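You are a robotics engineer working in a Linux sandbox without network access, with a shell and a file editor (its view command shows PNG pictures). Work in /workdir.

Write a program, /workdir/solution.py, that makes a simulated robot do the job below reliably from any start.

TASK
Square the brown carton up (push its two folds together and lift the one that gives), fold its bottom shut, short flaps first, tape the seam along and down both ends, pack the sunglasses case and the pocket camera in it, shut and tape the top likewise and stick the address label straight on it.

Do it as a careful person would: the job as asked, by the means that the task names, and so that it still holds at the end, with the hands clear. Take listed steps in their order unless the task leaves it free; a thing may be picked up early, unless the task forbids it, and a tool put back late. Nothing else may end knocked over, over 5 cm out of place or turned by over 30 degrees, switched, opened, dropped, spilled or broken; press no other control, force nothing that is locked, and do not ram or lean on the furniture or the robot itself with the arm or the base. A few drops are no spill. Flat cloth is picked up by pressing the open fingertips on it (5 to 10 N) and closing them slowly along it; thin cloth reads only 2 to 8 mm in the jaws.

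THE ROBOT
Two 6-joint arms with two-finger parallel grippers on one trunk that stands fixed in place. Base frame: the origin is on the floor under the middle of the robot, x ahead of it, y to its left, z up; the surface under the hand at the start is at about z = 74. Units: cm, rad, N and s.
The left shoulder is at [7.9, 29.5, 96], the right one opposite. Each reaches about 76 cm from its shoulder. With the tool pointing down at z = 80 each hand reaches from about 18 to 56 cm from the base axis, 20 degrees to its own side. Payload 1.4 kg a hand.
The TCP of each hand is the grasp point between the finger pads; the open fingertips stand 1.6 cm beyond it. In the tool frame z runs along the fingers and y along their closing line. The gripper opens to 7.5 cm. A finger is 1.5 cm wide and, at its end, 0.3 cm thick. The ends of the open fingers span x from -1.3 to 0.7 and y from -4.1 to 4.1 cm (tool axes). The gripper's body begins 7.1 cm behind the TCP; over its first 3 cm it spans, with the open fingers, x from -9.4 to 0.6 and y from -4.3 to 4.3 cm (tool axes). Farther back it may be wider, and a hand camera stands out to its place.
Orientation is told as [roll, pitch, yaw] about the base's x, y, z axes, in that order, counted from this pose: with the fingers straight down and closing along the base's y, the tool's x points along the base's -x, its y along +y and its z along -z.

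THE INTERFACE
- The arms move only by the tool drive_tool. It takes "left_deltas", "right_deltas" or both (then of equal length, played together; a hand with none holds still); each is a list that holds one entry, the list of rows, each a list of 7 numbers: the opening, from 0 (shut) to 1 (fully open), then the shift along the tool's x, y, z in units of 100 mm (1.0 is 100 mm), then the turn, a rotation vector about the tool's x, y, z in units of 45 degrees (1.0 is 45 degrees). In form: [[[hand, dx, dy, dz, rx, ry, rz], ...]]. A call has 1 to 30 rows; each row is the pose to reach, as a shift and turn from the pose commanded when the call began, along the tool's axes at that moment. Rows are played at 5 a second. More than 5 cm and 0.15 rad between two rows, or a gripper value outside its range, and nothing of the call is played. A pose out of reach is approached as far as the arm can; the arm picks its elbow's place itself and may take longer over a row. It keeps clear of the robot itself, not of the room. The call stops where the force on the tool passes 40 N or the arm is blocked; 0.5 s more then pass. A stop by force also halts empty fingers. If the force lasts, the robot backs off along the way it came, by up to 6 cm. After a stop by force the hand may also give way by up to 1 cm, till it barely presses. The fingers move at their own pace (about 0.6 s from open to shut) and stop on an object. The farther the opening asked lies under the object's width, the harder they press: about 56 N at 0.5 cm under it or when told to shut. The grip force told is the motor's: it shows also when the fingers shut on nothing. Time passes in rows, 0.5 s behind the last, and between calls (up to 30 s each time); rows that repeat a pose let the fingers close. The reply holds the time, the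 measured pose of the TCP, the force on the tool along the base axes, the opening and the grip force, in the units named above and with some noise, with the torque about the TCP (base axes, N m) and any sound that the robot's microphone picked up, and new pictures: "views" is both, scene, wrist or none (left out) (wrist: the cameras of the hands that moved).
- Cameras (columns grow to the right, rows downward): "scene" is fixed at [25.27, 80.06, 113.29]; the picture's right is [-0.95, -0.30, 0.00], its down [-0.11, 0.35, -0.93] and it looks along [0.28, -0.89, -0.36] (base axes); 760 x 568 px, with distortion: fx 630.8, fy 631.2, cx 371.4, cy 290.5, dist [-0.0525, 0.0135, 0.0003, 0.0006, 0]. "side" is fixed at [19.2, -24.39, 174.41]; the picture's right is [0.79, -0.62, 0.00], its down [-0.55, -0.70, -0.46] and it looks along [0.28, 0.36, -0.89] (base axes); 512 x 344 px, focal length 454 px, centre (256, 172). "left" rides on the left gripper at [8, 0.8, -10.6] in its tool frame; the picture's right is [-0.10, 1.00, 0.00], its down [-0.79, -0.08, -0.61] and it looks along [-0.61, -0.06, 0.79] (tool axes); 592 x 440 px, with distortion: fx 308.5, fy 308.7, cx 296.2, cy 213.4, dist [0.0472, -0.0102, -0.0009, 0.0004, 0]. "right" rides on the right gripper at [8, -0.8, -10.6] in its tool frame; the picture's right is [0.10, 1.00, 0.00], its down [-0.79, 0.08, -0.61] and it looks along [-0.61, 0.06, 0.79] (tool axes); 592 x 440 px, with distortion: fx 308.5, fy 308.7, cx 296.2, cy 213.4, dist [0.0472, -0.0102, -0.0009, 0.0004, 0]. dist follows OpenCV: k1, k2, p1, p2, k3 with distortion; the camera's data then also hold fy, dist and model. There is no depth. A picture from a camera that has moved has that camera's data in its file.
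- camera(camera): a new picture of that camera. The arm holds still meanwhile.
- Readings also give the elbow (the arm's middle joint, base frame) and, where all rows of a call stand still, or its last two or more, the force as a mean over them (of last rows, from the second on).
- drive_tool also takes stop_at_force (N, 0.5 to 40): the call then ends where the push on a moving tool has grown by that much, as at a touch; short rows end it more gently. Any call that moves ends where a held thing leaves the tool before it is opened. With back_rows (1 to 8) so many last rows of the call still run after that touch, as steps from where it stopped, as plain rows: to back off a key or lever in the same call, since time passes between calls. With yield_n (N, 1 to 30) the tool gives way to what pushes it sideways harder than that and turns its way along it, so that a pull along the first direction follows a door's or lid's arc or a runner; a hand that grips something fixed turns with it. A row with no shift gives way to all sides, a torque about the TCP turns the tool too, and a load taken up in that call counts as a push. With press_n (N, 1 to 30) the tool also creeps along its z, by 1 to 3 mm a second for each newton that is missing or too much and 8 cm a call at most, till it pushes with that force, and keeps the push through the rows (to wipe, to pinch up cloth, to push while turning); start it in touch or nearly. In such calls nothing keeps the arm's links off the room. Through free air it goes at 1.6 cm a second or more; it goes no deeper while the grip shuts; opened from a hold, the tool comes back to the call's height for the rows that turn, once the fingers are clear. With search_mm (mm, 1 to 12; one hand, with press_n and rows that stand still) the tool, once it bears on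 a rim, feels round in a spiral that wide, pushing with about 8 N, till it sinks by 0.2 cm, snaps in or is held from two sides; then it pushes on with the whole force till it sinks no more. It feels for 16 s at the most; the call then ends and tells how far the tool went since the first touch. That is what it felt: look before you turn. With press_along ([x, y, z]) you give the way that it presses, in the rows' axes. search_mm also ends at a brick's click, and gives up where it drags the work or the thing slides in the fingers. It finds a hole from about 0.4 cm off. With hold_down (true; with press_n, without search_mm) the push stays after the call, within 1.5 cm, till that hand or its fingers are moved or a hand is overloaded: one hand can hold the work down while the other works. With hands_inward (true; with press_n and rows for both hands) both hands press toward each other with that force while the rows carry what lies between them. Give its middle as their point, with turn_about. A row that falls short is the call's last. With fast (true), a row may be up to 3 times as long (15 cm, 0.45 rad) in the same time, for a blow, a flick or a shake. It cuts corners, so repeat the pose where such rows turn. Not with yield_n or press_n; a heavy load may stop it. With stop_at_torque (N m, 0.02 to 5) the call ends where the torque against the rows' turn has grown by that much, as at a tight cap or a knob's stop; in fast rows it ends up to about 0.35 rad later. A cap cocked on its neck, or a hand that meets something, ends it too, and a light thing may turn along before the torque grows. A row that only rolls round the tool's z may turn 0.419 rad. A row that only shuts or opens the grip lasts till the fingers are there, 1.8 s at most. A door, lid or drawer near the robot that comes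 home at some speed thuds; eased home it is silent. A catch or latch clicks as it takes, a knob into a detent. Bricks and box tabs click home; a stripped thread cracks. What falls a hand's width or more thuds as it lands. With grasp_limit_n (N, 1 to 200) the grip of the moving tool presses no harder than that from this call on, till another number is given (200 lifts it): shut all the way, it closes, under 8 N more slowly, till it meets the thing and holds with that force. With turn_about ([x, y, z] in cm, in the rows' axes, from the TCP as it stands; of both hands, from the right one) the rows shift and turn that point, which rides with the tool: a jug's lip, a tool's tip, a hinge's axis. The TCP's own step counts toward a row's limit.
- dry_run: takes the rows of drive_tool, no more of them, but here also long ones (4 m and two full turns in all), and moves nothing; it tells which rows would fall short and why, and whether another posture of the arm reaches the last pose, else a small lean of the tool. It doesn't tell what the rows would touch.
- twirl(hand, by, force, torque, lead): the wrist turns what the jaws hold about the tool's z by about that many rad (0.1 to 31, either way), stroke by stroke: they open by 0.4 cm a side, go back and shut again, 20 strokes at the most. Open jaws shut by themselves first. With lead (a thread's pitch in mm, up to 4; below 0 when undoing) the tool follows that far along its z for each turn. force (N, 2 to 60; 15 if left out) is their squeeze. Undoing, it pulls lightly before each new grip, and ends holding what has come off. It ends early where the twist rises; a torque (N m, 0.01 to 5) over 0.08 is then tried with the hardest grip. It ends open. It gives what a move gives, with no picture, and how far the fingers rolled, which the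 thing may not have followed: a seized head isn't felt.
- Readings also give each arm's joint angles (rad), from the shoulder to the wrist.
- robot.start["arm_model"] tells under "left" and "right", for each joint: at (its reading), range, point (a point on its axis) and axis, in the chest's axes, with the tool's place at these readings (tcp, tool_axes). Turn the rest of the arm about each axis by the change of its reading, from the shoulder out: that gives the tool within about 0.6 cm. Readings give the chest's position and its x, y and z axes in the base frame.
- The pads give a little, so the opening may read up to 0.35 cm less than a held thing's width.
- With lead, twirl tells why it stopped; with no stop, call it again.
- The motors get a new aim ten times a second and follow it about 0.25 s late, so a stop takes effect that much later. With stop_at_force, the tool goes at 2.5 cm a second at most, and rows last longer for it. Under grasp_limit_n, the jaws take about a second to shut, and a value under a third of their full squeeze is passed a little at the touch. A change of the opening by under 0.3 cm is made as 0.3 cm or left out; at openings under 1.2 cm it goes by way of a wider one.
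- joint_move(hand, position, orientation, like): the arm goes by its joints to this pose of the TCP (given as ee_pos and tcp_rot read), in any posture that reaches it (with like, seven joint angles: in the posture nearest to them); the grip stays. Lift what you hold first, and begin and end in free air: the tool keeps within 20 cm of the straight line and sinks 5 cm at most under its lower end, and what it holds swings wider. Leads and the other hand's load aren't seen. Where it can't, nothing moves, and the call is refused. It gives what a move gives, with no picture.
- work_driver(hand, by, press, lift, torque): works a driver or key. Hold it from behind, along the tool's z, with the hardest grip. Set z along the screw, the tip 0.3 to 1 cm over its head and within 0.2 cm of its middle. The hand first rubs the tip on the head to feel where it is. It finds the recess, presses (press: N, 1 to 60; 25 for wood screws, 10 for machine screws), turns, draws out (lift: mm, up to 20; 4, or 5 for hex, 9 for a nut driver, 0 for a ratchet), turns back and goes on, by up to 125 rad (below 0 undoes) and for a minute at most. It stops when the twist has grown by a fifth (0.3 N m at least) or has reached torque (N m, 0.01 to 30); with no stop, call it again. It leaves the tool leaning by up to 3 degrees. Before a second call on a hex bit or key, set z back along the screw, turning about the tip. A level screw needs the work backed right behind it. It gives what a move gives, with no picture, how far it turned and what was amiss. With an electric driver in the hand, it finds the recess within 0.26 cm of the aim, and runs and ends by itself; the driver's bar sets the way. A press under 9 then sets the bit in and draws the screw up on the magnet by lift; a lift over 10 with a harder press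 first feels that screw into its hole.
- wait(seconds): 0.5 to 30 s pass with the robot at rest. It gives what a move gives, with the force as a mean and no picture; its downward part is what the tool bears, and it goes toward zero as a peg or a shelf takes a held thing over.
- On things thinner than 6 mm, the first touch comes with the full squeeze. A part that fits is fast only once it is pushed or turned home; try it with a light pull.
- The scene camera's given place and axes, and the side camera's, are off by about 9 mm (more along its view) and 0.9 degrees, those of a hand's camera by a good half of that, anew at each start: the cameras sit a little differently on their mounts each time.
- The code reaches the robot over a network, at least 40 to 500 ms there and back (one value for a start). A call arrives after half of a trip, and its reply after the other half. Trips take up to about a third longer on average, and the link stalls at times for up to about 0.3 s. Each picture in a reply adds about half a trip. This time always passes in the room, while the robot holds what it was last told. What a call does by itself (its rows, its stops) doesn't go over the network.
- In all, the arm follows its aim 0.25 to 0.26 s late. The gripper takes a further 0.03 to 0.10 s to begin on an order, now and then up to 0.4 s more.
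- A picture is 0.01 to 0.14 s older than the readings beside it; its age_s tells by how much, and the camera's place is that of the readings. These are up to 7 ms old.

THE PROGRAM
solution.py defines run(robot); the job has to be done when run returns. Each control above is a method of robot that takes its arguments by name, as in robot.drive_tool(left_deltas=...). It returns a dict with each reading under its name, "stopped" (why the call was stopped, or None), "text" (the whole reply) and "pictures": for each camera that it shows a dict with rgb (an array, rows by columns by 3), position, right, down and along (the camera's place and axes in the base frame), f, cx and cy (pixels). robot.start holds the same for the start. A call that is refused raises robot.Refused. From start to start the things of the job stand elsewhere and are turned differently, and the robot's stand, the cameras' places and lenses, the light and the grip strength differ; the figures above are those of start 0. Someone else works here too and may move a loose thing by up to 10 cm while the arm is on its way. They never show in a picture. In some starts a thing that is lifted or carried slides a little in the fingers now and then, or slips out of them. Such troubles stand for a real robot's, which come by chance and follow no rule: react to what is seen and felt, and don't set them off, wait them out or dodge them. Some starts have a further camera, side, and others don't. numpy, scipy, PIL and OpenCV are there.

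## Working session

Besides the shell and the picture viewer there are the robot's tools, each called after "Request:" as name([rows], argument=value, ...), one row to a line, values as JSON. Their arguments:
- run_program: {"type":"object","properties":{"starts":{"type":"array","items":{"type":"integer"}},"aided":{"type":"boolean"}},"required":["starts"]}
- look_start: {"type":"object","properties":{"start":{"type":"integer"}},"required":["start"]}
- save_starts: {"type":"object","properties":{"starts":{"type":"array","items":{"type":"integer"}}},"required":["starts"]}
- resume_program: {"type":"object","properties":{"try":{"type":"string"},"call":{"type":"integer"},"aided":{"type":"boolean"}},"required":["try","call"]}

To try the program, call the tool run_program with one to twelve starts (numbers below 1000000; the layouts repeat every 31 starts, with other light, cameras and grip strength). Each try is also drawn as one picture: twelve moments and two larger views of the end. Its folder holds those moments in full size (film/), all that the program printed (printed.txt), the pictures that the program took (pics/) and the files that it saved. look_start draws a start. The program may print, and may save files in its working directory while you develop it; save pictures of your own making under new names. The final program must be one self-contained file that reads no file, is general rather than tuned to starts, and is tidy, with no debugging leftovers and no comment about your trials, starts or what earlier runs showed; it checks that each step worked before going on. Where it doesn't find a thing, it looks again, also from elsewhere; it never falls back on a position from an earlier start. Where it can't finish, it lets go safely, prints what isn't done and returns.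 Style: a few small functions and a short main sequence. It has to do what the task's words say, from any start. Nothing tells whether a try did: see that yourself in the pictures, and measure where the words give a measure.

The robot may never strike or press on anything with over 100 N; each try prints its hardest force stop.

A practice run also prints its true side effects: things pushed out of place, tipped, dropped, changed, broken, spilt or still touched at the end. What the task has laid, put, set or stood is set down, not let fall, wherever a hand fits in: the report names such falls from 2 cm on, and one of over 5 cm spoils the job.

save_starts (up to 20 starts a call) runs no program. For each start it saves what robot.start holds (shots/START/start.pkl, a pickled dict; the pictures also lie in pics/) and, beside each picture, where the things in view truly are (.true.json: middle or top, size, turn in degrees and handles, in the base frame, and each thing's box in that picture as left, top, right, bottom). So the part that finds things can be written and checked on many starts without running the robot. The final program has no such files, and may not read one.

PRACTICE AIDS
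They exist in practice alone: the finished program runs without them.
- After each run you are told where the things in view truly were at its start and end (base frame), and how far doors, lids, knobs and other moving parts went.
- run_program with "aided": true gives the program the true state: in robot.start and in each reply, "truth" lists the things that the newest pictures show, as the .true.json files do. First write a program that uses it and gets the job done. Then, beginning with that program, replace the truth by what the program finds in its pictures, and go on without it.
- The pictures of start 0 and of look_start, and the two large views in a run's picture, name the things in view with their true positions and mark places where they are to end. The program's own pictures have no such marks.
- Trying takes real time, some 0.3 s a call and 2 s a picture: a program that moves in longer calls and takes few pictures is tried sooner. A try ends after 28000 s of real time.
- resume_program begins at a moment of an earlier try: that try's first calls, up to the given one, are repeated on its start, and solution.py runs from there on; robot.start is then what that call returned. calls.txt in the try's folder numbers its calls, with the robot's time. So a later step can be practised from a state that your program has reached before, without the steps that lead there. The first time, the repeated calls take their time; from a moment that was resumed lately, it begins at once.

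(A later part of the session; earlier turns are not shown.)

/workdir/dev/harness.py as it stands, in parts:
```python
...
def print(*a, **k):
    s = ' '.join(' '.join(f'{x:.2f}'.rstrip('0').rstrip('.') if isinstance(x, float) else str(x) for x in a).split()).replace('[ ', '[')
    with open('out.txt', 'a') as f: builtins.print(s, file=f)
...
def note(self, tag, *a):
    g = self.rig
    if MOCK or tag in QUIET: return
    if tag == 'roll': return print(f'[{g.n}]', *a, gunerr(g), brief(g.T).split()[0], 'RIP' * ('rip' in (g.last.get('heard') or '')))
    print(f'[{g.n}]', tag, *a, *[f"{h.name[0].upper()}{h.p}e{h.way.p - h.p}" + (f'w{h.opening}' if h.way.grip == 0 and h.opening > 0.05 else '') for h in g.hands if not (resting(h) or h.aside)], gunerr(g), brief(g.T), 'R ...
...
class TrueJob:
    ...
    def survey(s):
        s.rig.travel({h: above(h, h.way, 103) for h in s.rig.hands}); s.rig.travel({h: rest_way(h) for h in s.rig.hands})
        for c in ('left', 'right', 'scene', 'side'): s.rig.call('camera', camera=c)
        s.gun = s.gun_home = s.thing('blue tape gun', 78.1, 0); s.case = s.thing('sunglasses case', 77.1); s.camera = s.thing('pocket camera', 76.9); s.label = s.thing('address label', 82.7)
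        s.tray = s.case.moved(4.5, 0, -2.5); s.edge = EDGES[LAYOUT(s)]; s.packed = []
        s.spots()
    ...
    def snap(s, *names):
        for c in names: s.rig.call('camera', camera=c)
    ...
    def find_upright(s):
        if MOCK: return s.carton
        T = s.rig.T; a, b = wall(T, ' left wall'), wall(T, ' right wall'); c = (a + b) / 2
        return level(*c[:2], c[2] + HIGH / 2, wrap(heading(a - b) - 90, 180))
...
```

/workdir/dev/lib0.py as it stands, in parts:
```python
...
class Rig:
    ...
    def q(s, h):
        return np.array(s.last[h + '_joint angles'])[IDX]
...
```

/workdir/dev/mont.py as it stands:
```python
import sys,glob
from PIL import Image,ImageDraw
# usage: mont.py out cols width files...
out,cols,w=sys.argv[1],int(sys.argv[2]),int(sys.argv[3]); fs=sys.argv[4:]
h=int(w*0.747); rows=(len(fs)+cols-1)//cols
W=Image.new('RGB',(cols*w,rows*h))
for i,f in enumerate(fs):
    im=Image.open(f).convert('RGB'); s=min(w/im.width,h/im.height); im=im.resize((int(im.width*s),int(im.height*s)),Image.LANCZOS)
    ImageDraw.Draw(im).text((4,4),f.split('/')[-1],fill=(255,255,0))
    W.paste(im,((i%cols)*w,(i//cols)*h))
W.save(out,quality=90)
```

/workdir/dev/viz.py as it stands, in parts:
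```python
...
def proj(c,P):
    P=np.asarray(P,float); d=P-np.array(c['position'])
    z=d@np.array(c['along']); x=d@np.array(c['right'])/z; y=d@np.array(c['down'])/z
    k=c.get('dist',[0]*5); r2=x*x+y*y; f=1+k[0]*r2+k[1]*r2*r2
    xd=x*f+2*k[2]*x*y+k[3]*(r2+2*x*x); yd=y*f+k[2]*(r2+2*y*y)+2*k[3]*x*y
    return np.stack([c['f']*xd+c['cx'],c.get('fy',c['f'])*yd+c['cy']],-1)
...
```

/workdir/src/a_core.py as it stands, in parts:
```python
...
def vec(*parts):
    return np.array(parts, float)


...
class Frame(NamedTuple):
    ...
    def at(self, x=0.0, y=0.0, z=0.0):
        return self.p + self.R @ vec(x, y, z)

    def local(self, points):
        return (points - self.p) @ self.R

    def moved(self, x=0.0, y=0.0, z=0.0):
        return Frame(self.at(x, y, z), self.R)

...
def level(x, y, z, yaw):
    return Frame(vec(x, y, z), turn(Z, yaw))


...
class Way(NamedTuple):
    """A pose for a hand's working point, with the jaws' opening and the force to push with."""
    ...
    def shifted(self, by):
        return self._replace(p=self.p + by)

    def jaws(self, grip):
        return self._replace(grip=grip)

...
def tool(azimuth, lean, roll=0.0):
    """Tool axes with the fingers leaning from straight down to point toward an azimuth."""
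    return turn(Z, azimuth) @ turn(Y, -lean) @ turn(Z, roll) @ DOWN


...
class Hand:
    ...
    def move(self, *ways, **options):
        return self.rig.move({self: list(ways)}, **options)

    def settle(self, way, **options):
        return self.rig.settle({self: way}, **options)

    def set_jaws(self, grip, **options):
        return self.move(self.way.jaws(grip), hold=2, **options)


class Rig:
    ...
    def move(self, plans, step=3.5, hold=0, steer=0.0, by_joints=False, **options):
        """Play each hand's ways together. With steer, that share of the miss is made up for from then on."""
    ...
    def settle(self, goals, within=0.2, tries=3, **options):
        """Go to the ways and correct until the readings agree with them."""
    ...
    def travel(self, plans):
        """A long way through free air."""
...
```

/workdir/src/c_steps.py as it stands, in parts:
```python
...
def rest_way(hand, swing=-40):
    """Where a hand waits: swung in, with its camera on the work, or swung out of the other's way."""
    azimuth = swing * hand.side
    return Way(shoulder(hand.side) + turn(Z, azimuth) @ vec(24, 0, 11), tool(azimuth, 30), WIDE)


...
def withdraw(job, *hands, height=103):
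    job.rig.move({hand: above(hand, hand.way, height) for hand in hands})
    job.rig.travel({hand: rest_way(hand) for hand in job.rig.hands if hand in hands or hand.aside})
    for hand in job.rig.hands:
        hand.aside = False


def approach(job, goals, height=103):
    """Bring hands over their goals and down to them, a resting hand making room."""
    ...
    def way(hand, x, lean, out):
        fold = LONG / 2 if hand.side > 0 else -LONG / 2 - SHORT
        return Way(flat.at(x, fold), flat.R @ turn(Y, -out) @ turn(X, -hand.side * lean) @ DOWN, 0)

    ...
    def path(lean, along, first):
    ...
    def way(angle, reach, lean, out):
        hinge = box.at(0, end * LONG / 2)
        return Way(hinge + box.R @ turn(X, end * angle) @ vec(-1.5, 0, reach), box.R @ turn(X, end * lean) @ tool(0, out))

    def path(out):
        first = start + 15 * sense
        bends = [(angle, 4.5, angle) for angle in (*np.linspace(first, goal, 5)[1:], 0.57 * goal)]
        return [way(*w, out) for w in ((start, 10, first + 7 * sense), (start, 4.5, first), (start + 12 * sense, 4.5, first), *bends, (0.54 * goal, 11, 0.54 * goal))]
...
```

Request:
resume_program(try="052_start15", call=351, aided=true)

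```text
start 15: the program ran to its end; ended at 875 s after 87 calls; force stops 0; side effects: none; picture: runs/054_start15/film.png
truly, at the start (base frame, cm): brown carton middle [42.8, 9.9, 74.2], turned -93.0 degrees; sunglasses case middle [49.8, -32.9, 77.1], turned -105.0 degrees; brown carton inside top [38.3, 10.2, 81.3], turned -93.0 degrees; pocket camera middle [41.8, -30.8, 76.9], turned -105.0 degrees; address label middle [61.2, -35.8, 82.7], turned -105.0 degrees; brown carton left bottom flap middle [34.7, 13.3, 74.8], turned to 0.0 degrees (shut 90.0, open 0.0); brown carton front bottom flap middle [34.1, 10.4, 74.2], turned to 0.0 degrees (shut 90.0, open 0.0); brown carton left wall middle [42.9, 12.9, 74.8], turned to 2.0 degrees (shut 90.0, open 0.0); brown carton back bottom flap middle [33.5, -3.6, 75.1], turned to 0.0 degrees (shut 90.0, open 0.0); brown carton back wall middle [42.1, -4.0, 75.1], turned to 178.0 degrees (shut 90.0, open 0.0); brown carton right bottom flap middle [33.7, -6.6, 74.4], turned to -0.0 degrees (shut 90.0, open 0.0); brown carton left top flap middle [51.2, 12.5, 74.8], turned to 0.0 degrees (shut 90.0, open 0.0); brown carton right wall middle [41.9, -7.1, 74.4], turned to 2.0 degrees (shut 90.0, open 0.0); brown carton front top flap middle [51.4, 9.5, 74.2], turned to 0.0 degrees (shut 90.0, open 0.0); brown carton back top flap middle [50.7, -4.5, 75.1], turned to 0.0 degrees (shut 90.0, open 0.0); blue tape gun middle [45.5, 31.2, 78.1], turned 4.0 degrees
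truly, at the end (base frame, cm): brown carton middle [43.6, -3.4, 79.2], turned -137.0 degrees; address label middle [61.2, -35.8, 82.7], turned -105.0 degrees; brown carton right top flap middle [33.8, -2.7, 83.9], turned to 90.0 degrees (shut 90.0, open 0.0); brown carton back top flap middle [36.2, 4.5, 84.3], turned to 90.3 degrees (shut 90.0, open 0.0); brown carton right wall middle [31.2, -5.2, 79.2], turned to 90.1 degrees (shut 90.0, open 0.0); brown carton back wall middle [33.7, 7.1, 79.2], turned to 89.9 degrees (shut 90.0, open 0.0); brown carton front top flap middle [41.1, -0.8, 84.3], turned to 90.3 degrees (shut 90.0, open 0.0); brown carton left top flap middle [43.4, 6.4, 83.9], turned to 90.0 degrees (shut 90.0, open 0.0); brown carton left wall middle [46.0, 8.8, 79.2], turned to 90.1 degrees (shut 90.0, open 0.0); brown carton back bottom flap middle [36.2, 4.5, 74.2], turned to 90.0 degrees (shut 90.0, open 0.0); blue tape gun middle [45.1, 31.1, 78.1], turned 5.0 degrees; tape gun board middle [46.1, 31.2, 74.6], turned -86.0 degrees
truly, parts that move: brown carton left bottom flap turns from 90 (shut) to 0 (open) degrees: 0 at the start, 0 to 0 on the way, 0 at the end; brown carton front bottom flap turns from 90 (shut) to 0 (open) degrees: 0 at the start, 0 to 0 on the way, 0 at the end; brown carton left wall turns from 90 (shut) to 0 (open) degrees: 2 at the start, 2 to 90.2 on the way, 90.1 at the end; brown carton back bottom flap turns from 90 (shut) to 0 (open) degrees: 0 at the start, 0 to 90 on the way, 90 at the end; brown carton back wall turns from 90 (shut) to 0 (open) degrees: 178 at the start, 89.8 to 178 on the way, 89.9 at the end; brown carton right bottom flap turns from 90 (shut) to 0 (open) degrees: -0 at the start,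 -0 to 89.7 on the way, 89.7 at the end; brown carton left top flap turns from 90 (shut) to 0 (open) degrees: 0 at the start, 0 to 90.5 on the way, 90 at the end; brown carton right wall turns from 90 (shut) to 0 (open) degrees: 2 at the start, 2 to 90.2 on the way, 90.1 at the end
```

```bash
cd /workdir && dev/o 170; cd runs/054*/pics && ls *.png && python3 ../../../dev/mont.py ../../../tmp/m.png 3 480 $(ls *.png | tail -5)
```

```text
/workdir/runs/054_start15
spots [36. 0. 74.] [38.5 0. 74. ]
[355] gun gripped L[34.9 38.7 75.7]e[0.2 0.1 0. ]w2.19 C[42.8,-3.9,79.2]y-137t90 btf=53 ftf=53 ltf=87 rtf=88
[362] flaps held L[42.8 16.6 92. ]e[-0. 0.1 -0.3]w2.19 R[32.2 -4. 84.5]e[0.7 0.5 0.4] g[-0.5 -0. 0.3] C[43.5,-3.4,79.2]y-137t90 btf=89 ftf=90 ltf=90 rtf=90
[380] heard snap, rip
[381] heard snap
[385] held beside L[49. 11.5 88.1]e[-0. 0.2 0.6]w2.19 R[41.7 -3.1 83.9]e[0.1 0.3 0.8] g[-0.5 -0.2 0.2] C[43.6,-3.4,79.2]y-137t90 btf=90 ftf=90 ltf=90 rtf=91
[410] heard snap, rip
[411] heard snap
[421] gun released L[34.6 38.8 82.2]e[0.5 0. 0.5] C[43.6,-3.4,79.2]y-137t90 btf=90 ftf=90 ltf=90 rtf=90
[423] == tape_seam C[43.6,-3.4,79.2]y-137t90 btf=90 ftf=90 ltf=90 rtf=90
[430] gun gripped L[35. 38.6 75.7]e[0. 0.1 -0. ]w2.19 C[43.6,-3.4,79.2]y-137t90 btf=90 ftf=90 ltf=90 rtf=90
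[436] gun released L[39.8 29.1 82.2]e[0.1 0. 0.5] C[43.6,-3.4,79.2]y-137t90 btf=90 ftf=90 ltf=90 rtf=90
[438] == shift_gun C[43.6,-3.4,79.2]y-137t90 btf=90 ftf=90 ltf=90 rtf=90
432_right.png
433_scene.png
461_right.png
462_scene.png
493_left.png
494_right.png
495_scene.png
```

View /workdir/tmp/m.png

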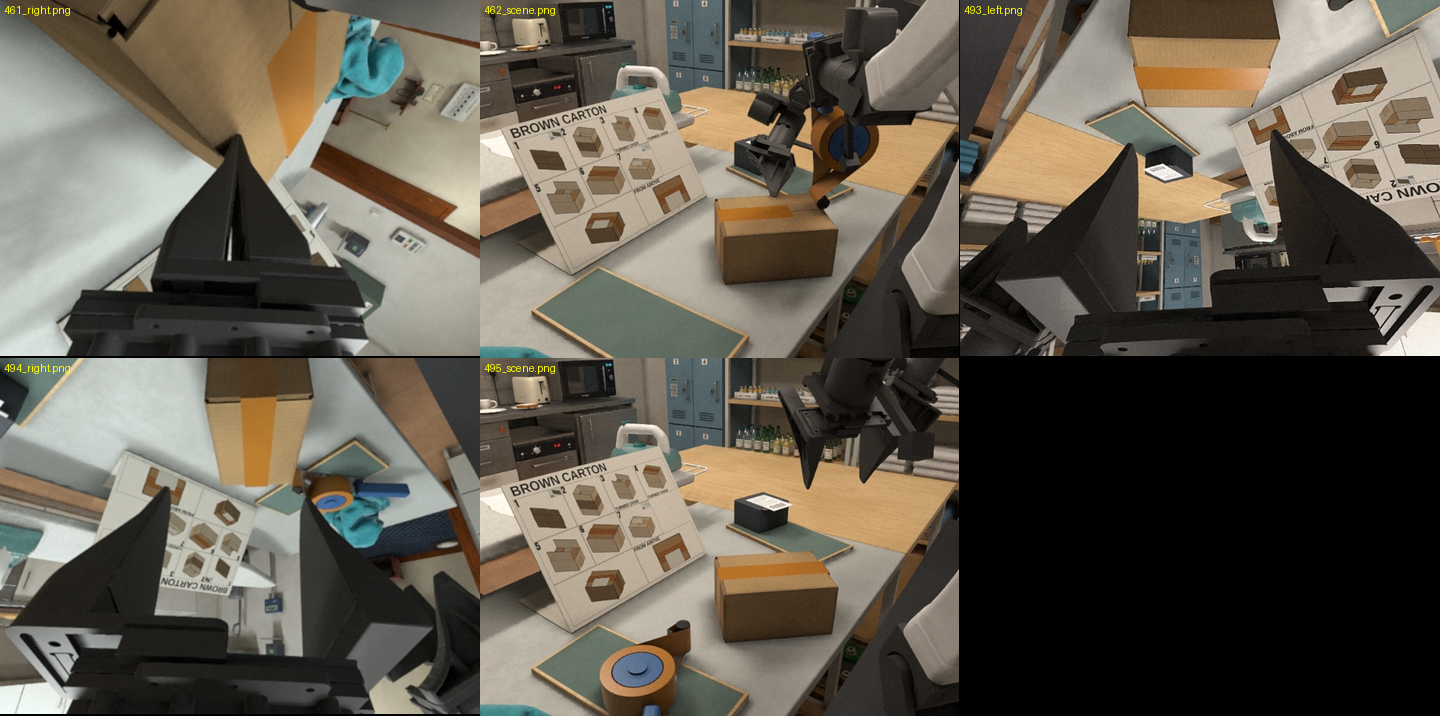

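```bash
cd /workdir && cat > dev/x7.py <<'EOF'
def lab(job):
    t = job.rig.T['address label']; return f"{t['centre']} y{t['yaw']} t{t['tilt']} {t['foot_top_z']} {t['size']}"
def experiment(job):
    if MOCK:
        job.survey(); job.carton = job.tape_spot.moved(z=10.5); job.packed = ['case', 'camera']
    rig, hand = job.rig, job.rig.right
    label, box = job.label, job.find_upright()
    def pinch(roll): return Way(label.at(-4.2, 0.35 * np.sign(roll), 0.1), label.R @ tool(0, 55, roll), 4)
    roll = -90; way = pinch(roll)
    approach(job, {hand: way.shifted(label.R @ vec(-4, 0, 4))}, 98)
    hand.move(way.shifted(label.R @ vec(-3.5, 0, 0)), step=2); hand.settle(way, step=1.5)
    job.note('at', lab(job)); job.snap('scene', 'right')
    hand.set_jaws(0, grasp_limit_n=20); hand.move(hand.way, hold=3); job.note('shut', lab(job))
    for dx, dz in ((0, 1.5), (0, 3), (-1, 6), (-3, 12)):
        hand.move(way.jaws(0).shifted(label.R @ vec(dx, 0, dz)), step=1, hold=1); job.note('up', lab(job))
    job.snap('scene')
    place = Way(box.at(2.3, -4.2, 0.45), box.R @ tool(90, 55, roll), 0)
    rig.travel({hand: place.shifted(13 * Z), rig.left: rest_way(rig.left)})
    hand.settle(place.shifted(13 * Z)); job.note('over', lab(job)); job.snap('scene', 'left')
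EOF
dev/mk x7.py 054 438 && dev/mock 15
```

```text
calls 14 seconds 25.2
```

Request:
resume_program(try="054_start15", call=438, aided=true)

```text
start 15: the program ran to its end; ended at 902 s after 18 calls; force stops 0; side effects: parcel label is still touched; picture: runs/055_start15/film.png
truly, at the start (base frame, cm): brown carton middle [42.8, 9.9, 74.2], turned -93.0 degrees; sunglasses case middle [49.8, -32.9, 77.1], turned -105.0 degrees; brown carton inside top [38.3, 10.2, 81.3], turned -93.0 degrees; pocket camera middle [41.8, -30.8, 76.9], turned -105.0 degrees; address label middle [61.2, -35.8, 82.7], turned -105.0 degrees; brown carton left bottom flap middle [34.7, 13.3, 74.8], turned to 0.0 degrees (shut 90.0, open 0.0); brown carton front bottom flap middle [34.1, 10.4, 74.2], turned to 0.0 degrees (shut 90.0, open 0.0); brown carton left wall middle [42.9, 12.9, 74.8], turned to 2.0 degrees (shut 90.0, open 0.0); brown carton back bottom flap middle [33.5, -3.6, 75.1], turned to 0.0 degrees (shut 90.0, open 0.0); brown carton back wall middle [42.1, -4.0, 75.1], turned to 178.0 degrees (shut 90.0, open 0.0); brown carton right bottom flap middle [33.7, -6.6, 74.4], turned to -0.0 degrees (shut 90.0, open 0.0); brown carton left top flap middle [51.2, 12.5, 74.8], turned to 0.0 degrees (shut 90.0, open 0.0); brown carton right wall middle [41.9, -7.1, 74.4], turned to 2.0 degrees (shut 90.0, open 0.0); brown carton front top flap middle [51.4, 9.5, 74.2], turned to 0.0 degrees (shut 90.0, open 0.0); brown carton back top flap middle [50.7, -4.5, 75.1], turned to 0.0 degrees (shut 90.0, open 0.0); blue tape gun middle [45.5, 31.2, 78.1], turned 4.0 degrees
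truly, at the end (base frame, cm): brown carton middle [43.6, -3.4, 79.2], turned -137.0 degrees; address label middle [39.2, -1.5, 94.1], turned -53.0 degrees; brown carton right top flap middle [33.8, -2.7, 83.9], turned to 90.0 degrees (shut 90.0, open 0.0); brown carton front top flap middle [41.1, -0.8, 84.3], turned to 90.3 degrees (shut 90.0, open 0.0); brown carton back top flap middle [36.2, 4.5, 84.3], turned to 90.3 degrees (shut 90.0, open 0.0); brown carton left top flap middle [43.4, 6.4, 83.9], turned to 90.0 degrees (shut 90.0, open 0.0); brown carton right wall middle [31.2, -5.2, 79.2], turned to 90.1 degrees (shut 90.0, open 0.0); brown carton back wall middle [33.7, 7.1, 79.2], turned to 89.9 degrees (shut 90.0, open 0.0); brown carton left wall middle [46.0, 8.8, 79.2], turned to 90.1 degrees (shut 90.0, open 0.0); brown carton back bottom flap middle [36.2, 4.5, 74.2], turned to 90.0 degrees (shut 90.0, open 0.0); lost property board middle [54.2, -34.0, 74.6], turned -105.0 degrees; blue tape gun middle [45.1, 31.1, 78.1], turned 5.0 degrees; carton leaflet middle [75.3, 8.3, 87.3], turned -90.0 degrees; tape gun board middle [46.1, 31.2, 74.6], turned -86.0 degrees
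truly, parts that move: brown carton left bottom flap turns from 90 (shut) to 0 (open) degrees: 0 at the start, 0 to 0 on the way, 0 at the end; brown carton front bottom flap turns from 90 (shut) to 0 (open) degrees: 0 at the start, 0 to 0 on the way, 0 at the end; brown carton left wall turns from 90 (shut) to 0 (open) degrees: 2 at the start, 2 to 90.2 on the way, 90.1 at the end; brown carton back bottom flap turns from 90 (shut) to 0 (open) degrees: 0 at the start, 0 to 90 on the way, 90 at the end; brown carton back wall turns from 90 (shut) to 0 (open) degrees: 178 at the start, 89.8 to 178 on the way, 89.9 at the end; brown carton right bottom flap turns from 90 (shut) to 0 (open) degrees: -0 at the start, -0 to -0 on the way, -0 at the end; brown carton left top flap turns from 90 (shut) to 0 (open) degrees: 0 at the start, 0 to 90.5 on the way, 90 at the end; brown carton right wall turns from 90 (shut) to 0 (open) degrees: 2 at the start, 2 to 90.2 on the way, 90.1 at the end
```

```bash
cd /workdir && dev/o 150; cd runs/055*/pics && python3 ../../../dev/mont.py ../../../tmp/m.png 3 500 $(ls *.png | tail -5)
```

```text
/workdir/runs/055_start15
spots [36. 0. 74.] [38.5 0. 74. ]
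[442] at [61.2, -35.8, 82.7] y-105.0 t0 [82.6, 82.8] [7.6, 11.4, 0.0] R[57. -35.1 82.7]e[0.1 0.1 0.1] C[43.6,-3.4,79.2]y-137t90 btf=90 ftf=90 ltf=90 r
[446] shut [62.0, -36.3, 83.8] y-110.0 t0 [82.7, 84.9] [7.6, 11.4, 0.0] R[58. -35. 84.2]e[-1. -0.1 -1.4] C[43.6,-3.4,79.2]y-137t90 btf=90 ftf=90 ltf=9
[447] up [61.3, -36.2, 83.8] y-110.0 t0 [82.7, 85.0] [7.6, 11.4, 0.0] R[57.4 -35.1 84.4]e[-0.3 0. -0.1] C[43.6,-3.4,79.2]y-137t90 btf=90 ftf=90 ltf=90
[448] up [60.9, -36.2, 84.3] y-110.0 t13 [82.7, 85.9] [7.6, 11.4, 0.0] R[57. -35.1 85.3]e[0. 0.1 0.5] C[43.6,-3.4,79.2]y-137t90 btf=90 ftf=90 ltf=90 r
[449] up [59.6, -35.9, 85.8] y-111.0 t34 [82.7, 89.0] [7.6, 11.4, 0.0] R[56.2 -34.8 88.4]e[-0.1 -0. 0.4] C[43.6,-3.4,79.2]y-137t90 btf=90 ftf=90 ltf=9
[450] up [56.7, -35.2, 90.6] y-111.0 t49 [86.5, 94.7] [7.6, 11.4, 0.0] R[54.1 -34.3 94.1]e[0.1 0. 0.7] C[43.6,-3.4,79.2]y-137t90 btf=90 ftf=90 ltf=90 
[454] over [39.2, -1.5, 94.1] y-53.0 t49 [90.1, 98.2] [7.6, 11.4, 0.0] R[37.2 -2.7 97.6]e[-0.1 -0. 0.1] C[43.6,-3.4,79.2]y-137t90 btf=90 ftf=90 ltf=90
```

View /workdir/tmp/m.png

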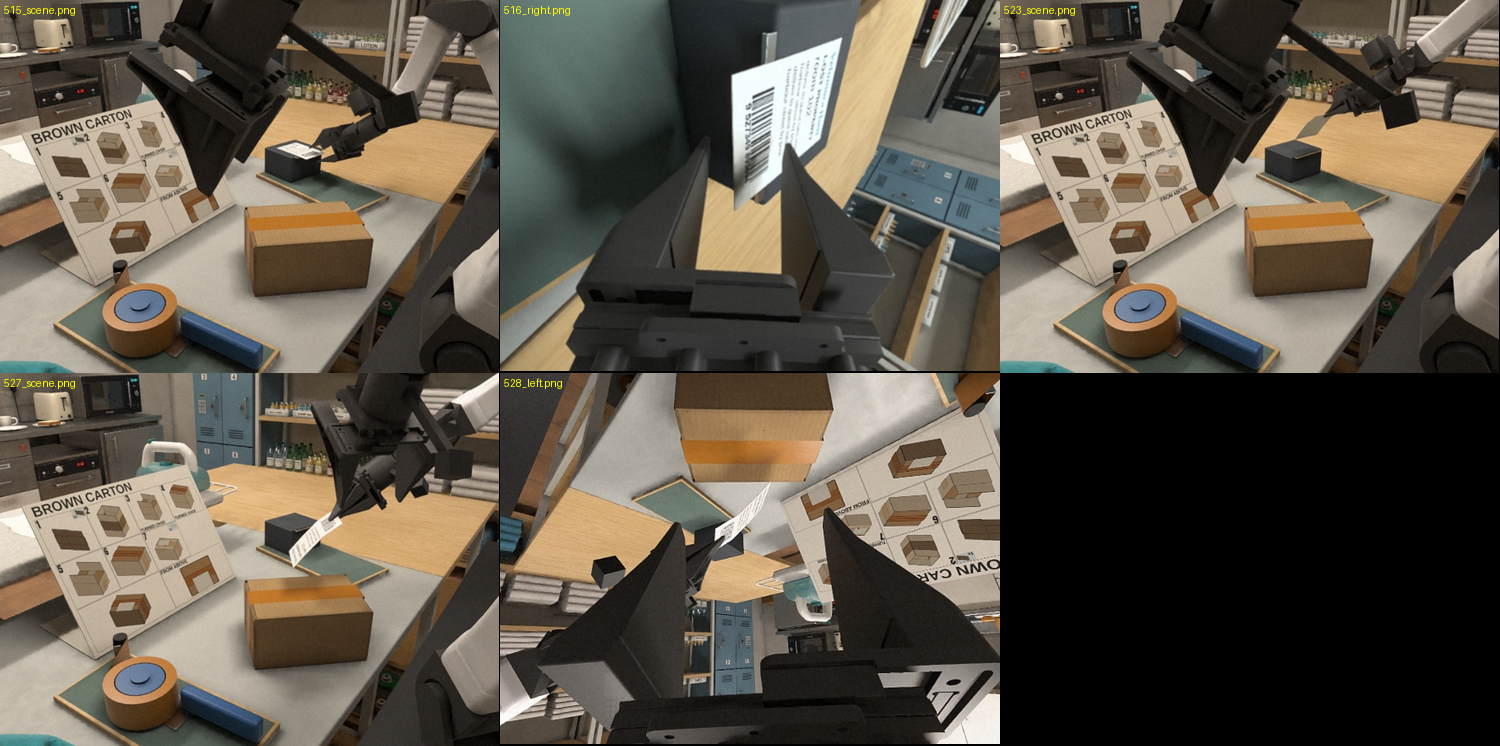

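```bash
cd /workdir && python3 - <<'EOF'
import cv2
im=cv2.imread('runs/055_start15/pics/516_right.png'); c=im[20:280,210:440]
o=cv2.resize(c,None,fx=3,fy=3,interpolation=cv2.INTER_CUBIC); o=(255*(o/255.)**0.6).astype('uint8')
s=cv2.imread('runs/055_start15/pics/515_scene.png')[150:290,390:560]; s=cv2.resize(s,(947,780),interpolation=cv2.INTER_CUBIC); s=(255*(s/255.)**0.6).astype('uint8')
cv2.imwrite('tmp/m.png',cv2.resize(cv2.hconcat([o,s]),None,fx=.8,fy=.8))
import numpy as np,json,sys
sys.path.insert(0,'dev'); from m import *
g=cv2.cvtColor(im,cv2.COLOR_BGR2HSV); m=((g[...,2]>170)&(g[...,1]<35)).astype('uint8'); m=cv2.morphologyEx(m,cv2.MORPH_CLOSE,np.ones((7,7)))
n,l,st,_=cv2.connectedComponentsWithStats(m); k=l[100,330]; cs=cv2.findContours((l==k).astype('uint8'),0,1)[0][0]; q=cv2.approxPolyDP(cv2.convexHull(cs),3,True)[:,0]; print(q.tolist())
J=json.load(open('runs/055_start15/pics/516_right.json')); L=level(61.2,-35.8,82.7,-15)
import viz; print(viz.proj(J,[L.at(x,y) for x,y in ((-5.7,3.8),(-5.7,-3.8),(5.7,-3.8),(5.7,3.8))]).round(), J['position'])
EOF
dev/rp 055 441 447 | cut -c50-140
```

```text
[[404, 45], [379, 163], [282, 245], [275, 89]]
[[283. 102.]
 [272. 254.]
 [365. 171.]
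 [396.  60.]] [48.92, -24.74, 89.08]
.3 -33.9  83.5]F[-0.  0.  2.]w4.02 [43.6, -3.4, 79.2] -137.0 90 [90, 90, 90, 90] 
.7 -34.8  83.7]F[-1.  0. -2.]w4.02 [43.6, -3.4, 79.2] -137.0 90 [90, 90, 90, 90] 
.8 -34.7  83.6]F[ 1. -1.  0.]w2.24 [43.6, -3.4, 79.2] -137.0 90 [90, 90, 90, 90] 
.7 -34.6  85. ]F[-0.  1.  3.]w0.03 [43.6, -3.4, 79.2] -137.0 90 [90, 90, 90, 90] 
.1 -34.7  85.2]F[ 1. -0. -0.]w0.03 [43.6, -3.4, 79.2] -137.0 90 [90, 90, 90, 90] 
```

View /workdir/tmp/m.png

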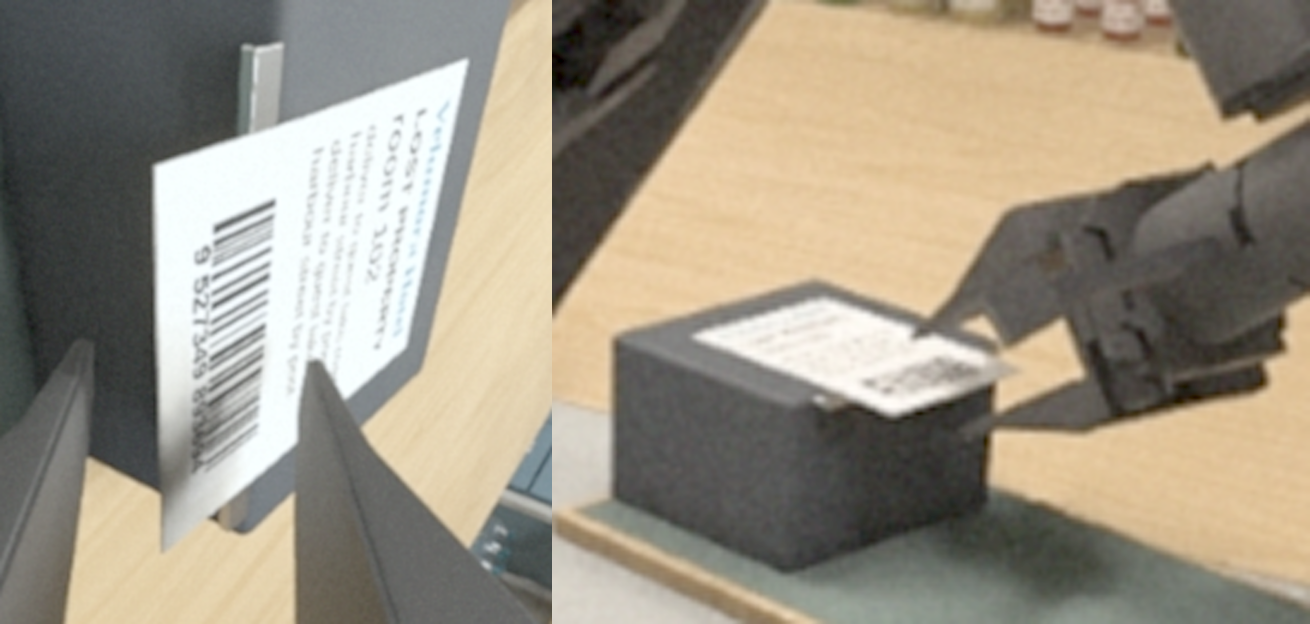

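```bash
cd /workdir && cat > dev/x7.py <<'EOF'
def lab(job):
    t = job.rig.T['address label']; return f"{job.box.local(np.array(t['centre']))} y{t['yaw']} t{t['tilt']} {t['foot_top_z']}"
def experiment(job):
    if MOCK:
        job.survey(); job.carton = job.tape_spot.moved(z=10.5); job.packed = ['case', 'camera']
    rig, hand, left = job.rig, job.rig.right, job.rig.left
    box = job.box = job.find_upright()
    def place(h): return Way(box.at(2.3, 5.7 - np.sqrt(100 - h * h), 0.45 + h), box.R @ tool(96, 55, -90), 0)
    hand.settle(place(7.7).shifted(1.5 * Z)); job.note('hover', lab(job)); job.snap('left', 'right')
    for h in (7, 5.5, 4, 2.5, 1.2, 0.5):
        hand.move(place(h), step=1, hold=1, steer=0.5); job.note('lay', h, lab(job))
    job.snap('left')
    def press(y, z, f, x=2.3): return Way(box.at(x, y, 0.45 + z), box.R @ tool(0, 35), 0, -f * Z)
    rig.travel({left: press(1.5, 8, 0)}); left.move(press(1.5, 1.5, 0), hold=1, steer=0.8); left.move(press(1.5, 0, 6), step=1, hold=2); job.note('pressed', lab(job))
    hand.move(place(1.0).jaws(1.2), hold=3); job.note('opened', lab(job)); job.snap('right')
    for d in (1, 2, 4):
        hand.move(place(1.0).shifted(box.R @ vec(0, -d, 0)).jaws(1.2), step=0.7, hold=1); job.note('back', lab(job))
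    job.snap('right', 'scene')
    withdraw(job, hand)
    left.move(press(-5.2, 0, 4), step=1, hold=1); job.note('wiped', lab(job))
    left.move(press(5.2, 0, 4), step=1, hold=1); job.note('wiped', lab(job))
    left.move(press(5.2, 4, 0)); withdraw(job, left); job.note('end', lab(job)); job.snap('left')
EOF
dev/mk x7.py 055 454 && dev/mock 15
```

```text
calls 23 seconds 39.6
```

Request:
resume_program(try="055_start15", call=454, aided=true)

```text
start 15: the program ran to its end; ended at 949 s after 30 calls; force stops 0; side effects: none; picture: runs/056_start15/film.png
truly, at the start (base frame, cm): brown carton middle [42.8, 9.9, 74.2], turned -93.0 degrees; sunglasses case middle [49.8, -32.9, 77.1], turned -105.0 degrees; brown carton inside top [38.3, 10.2, 81.3], turned -93.0 degrees; pocket camera middle [41.8, -30.8, 76.9], turned -105.0 degrees; address label middle [61.2, -35.8, 82.7], turned -105.0 degrees; brown carton left bottom flap middle [34.7, 13.3, 74.8], turned to 0.0 degrees (shut 90.0, open 0.0); brown carton front bottom flap middle [34.1, 10.4, 74.2], turned to 0.0 degrees (shut 90.0, open 0.0); brown carton left wall middle [42.9, 12.9, 74.8], turned to 2.0 degrees (shut 90.0, open 0.0); brown carton back bottom flap middle [33.5, -3.6, 75.1], turned to 0.0 degrees (shut 90.0, open 0.0); brown carton back wall middle [42.1, -4.0, 75.1], turned to 178.0 degrees (shut 90.0, open 0.0); brown carton right bottom flap middle [33.7, -6.6, 74.4], turned to -0.0 degrees (shut 90.0, open 0.0); brown carton left top flap middle [51.2, 12.5, 74.8], turned to 0.0 degrees (shut 90.0, open 0.0); brown carton right wall middle [41.9, -7.1, 74.4], turned to 2.0 degrees (shut 90.0, open 0.0); brown carton front top flap middle [51.4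, 9.5, 74.2], turned to 0.0 degrees (shut 90.0, open 0.0); brown carton back top flap middle [50.7, -4.5, 75.1], turned to 0.0 degrees (shut 90.0, open 0.0); blue tape gun middle [45.5, 31.2, 78.1], turned 4.0 degrees
truly, at the end (base frame, cm): brown carton middle [52.9, 1.8, 79.2], turned -131.0 degrees; address label middle [48.8, 4.2, 84.5], turned -41.0 degrees; brown carton back top flap middle [44.8, 8.9, 84.3], turned to 90.3 degrees (shut 90.0, open 0.0); brown carton right top flap middle [43.2, 1.5, 83.9], turned to 90.0 degrees (shut 90.0, open 0.0); brown carton back wall middle [42.1, 11.2, 79.2], turned to 89.9 degrees (shut 90.0, open 0.0); brown carton right wall middle [40.8, -1.2, 79.2], turned to 90.1 degrees (shut 90.0, open 0.0); brown carton front top flap middle [50.2, 4.1, 84.3], turned to 90.3 degrees (shut 90.0, open 0.0); brown carton left top flap middle [51.9, 11.5, 83.9], turned to 90.0 degrees (shut 90.0, open 0.0); brown carton back bottom flap middle [44.8, 8.9, 74.2], turned to 90.0 degrees (shut 90.0, open 0.0); blue tape gun middle [45.1, 31.1, 78.1], turned 5.0 degrees; brown carton left wall middle [54.2, 14.2, 79.2], turned to 90.1 degrees (shut 90.0, open 0.0); tape gun board middle [46.1, 31.2, 74.6], turned -86.0 degrees
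truly, parts that move: brown carton left bottom flap turns from 90 (shut) to 0 (open) degrees: 0 at the start, 0 to 0 on the way, 0 at the end; brown carton front bottom flap turns from 90 (shut) to 0 (open) degrees: 0 at the start, 0 to 0 on the way, 0 at the end; brown carton left wall turns from 90 (shut) to 0 (open) degrees: 2 at the start, 2 to 90.1 on the way, 90.1 at the end; brown carton back bottom flap turns from 90 (shut) to 0 (open) degrees: 0 at the start, 0 to 90 on the way, 90 at the end; brown carton back wall turns from 90 (shut) to 0 (open) degrees: 178 at the start, 89.9 to 178 on the way, 89.9 at the end; brown carton right bottom flap turns from 90 (shut) to 0 (open) degrees: -0 at the start, -0 to -0 on the way, -0 at the end; brown carton left top flap turns from 90 (shut) to 0 (open) degrees: 0 at the start, 0 to 90 on the way, 90 at the end; brown carton right wall turns from 90 (shut) to 0 (open) degrees: 2 at the start, 2 to 90.1 on the way, 90.1 at the end
```

```bash
cd /workdir && dev/o | sed 's/ btf.*//'; cd runs/056*/pics && python3 ../../../dev/mont.py ../../../tmp/m.png 4 400 $(ls *.png | tail -7)
```

```text
/workdir/runs/056_start15
spots [36. 0. 74.] [38.5 0. 74. ]
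[456] hover [2.2 1.6 6.2] y-47.0 t49 [86.4, 94.6] R[39.7 -0.2 93.9]e[0. -0.1 -0. ] C[43.6,-3.4,79.2]y-137t90
[459] lay 7 [2.4 1. 4.2] y-47.0 t48 [84.5, 92.5] R[39.3 -0.8 91.8]e[-0.2 -0. -0.1] C[43.6,-3.4,79.2]y-137t90
[460] lay 5.5 [2.4 0.3 3.5] y-47.0 t36 [84.5, 91.0] R[38.3 -1.7 90.3]e[-0. -0. -0.1] C[43.6,-3.4,79.2]y-137t90
[461] lay 4 [2.4 -0.1 2.8] y-47.0 t26 [84.5, 89.6] R[37.7 -2.3 88.8]e[-0.1 0. -0.1] C[43.6,-3.4,79.2]y-137t90
[462] lay 2.5 [2.4 -0.5 2. ] y-47.0 t17 [84.5, 88.1] R[37.4 -2.6 87.3]e[-0.1 0. -0.1] C[43.6,-3.4,79.2]y-137t90
[463] lay 1.2 [2.4 -0.5 1.5] y-47.0 t1 [84.5, 86.9] R[37.2 -2.7 86.1]e[-0.1 -0. -0.2] C[43.6,-3.4,79.2]y-137t90
[464] lay 0.5 [2.5 -0.3 1.3] y-46.0 t0 [84.5, 86.7] R[37.4 -2.6 85.9]e[-0.3 -0.2 -0.7] C[43.8,-3.2,79.2]y-136t90
[468] pressed [2.5 -0.3 1.3] y-46.0 t0 [84.5, 86.7] R[37.4 -2.6 85.9]e[-0.3 -0.2 -0.7] C[43.8,-3.2,79.2]y-136t90
[469] opened [2.5 -0.4 1. ] y-46.0 t0 [84.5, 86.2] R[37.4 -2.6 85.9]e[-0.3 -0.2 -0.2] C[43.8,-3.3,79.2]y-136t90
[471] back [2.5 -0.6 0.5] y-46.0 t0 [84.5, 85.1] R[36.4 -3.4 85.5]e[-0.1 -0.1 0.2] C[43.8,-3.3,79.2]y-136t90
[472] back [2.6 -0.6 0.2] y-46.0 t0 [84.5, 84.5] R[35.7 -4. 85.5]e[-0.1 -0.2 0.2] C[43.8,-3.3,79.2]y-136t90
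[473] back [2.6 -0.6 0.2] y-46.0 t0 [84.5, 84.5] R[34.3 -5.4 85.5]e[-0.1 -0.1 0.2] C[43.8,-3.3,79.2]y-136t90
[479] wiped [4.3 0.8 0.2] y-40.0 t0 [84.5, 84.5] L[35.5 -2.8 84.8]e[0.9 -0.6 -0.1] C[46.3,-3.1,79.2]y-130t90
[480] wiped [5.3 9.1 0.2] y-41.0 t0 [84.5, 84.5] L[42.4 2.6 84.7]e[1.6 1.1 -0. ] C[52.9,1.7,79.2]y-131t90
[483] end [5.3 9.1 0.2] y-41.0 t0 [84.5, 84.5] C[52.9,1.8,79.2]y-131t90
```

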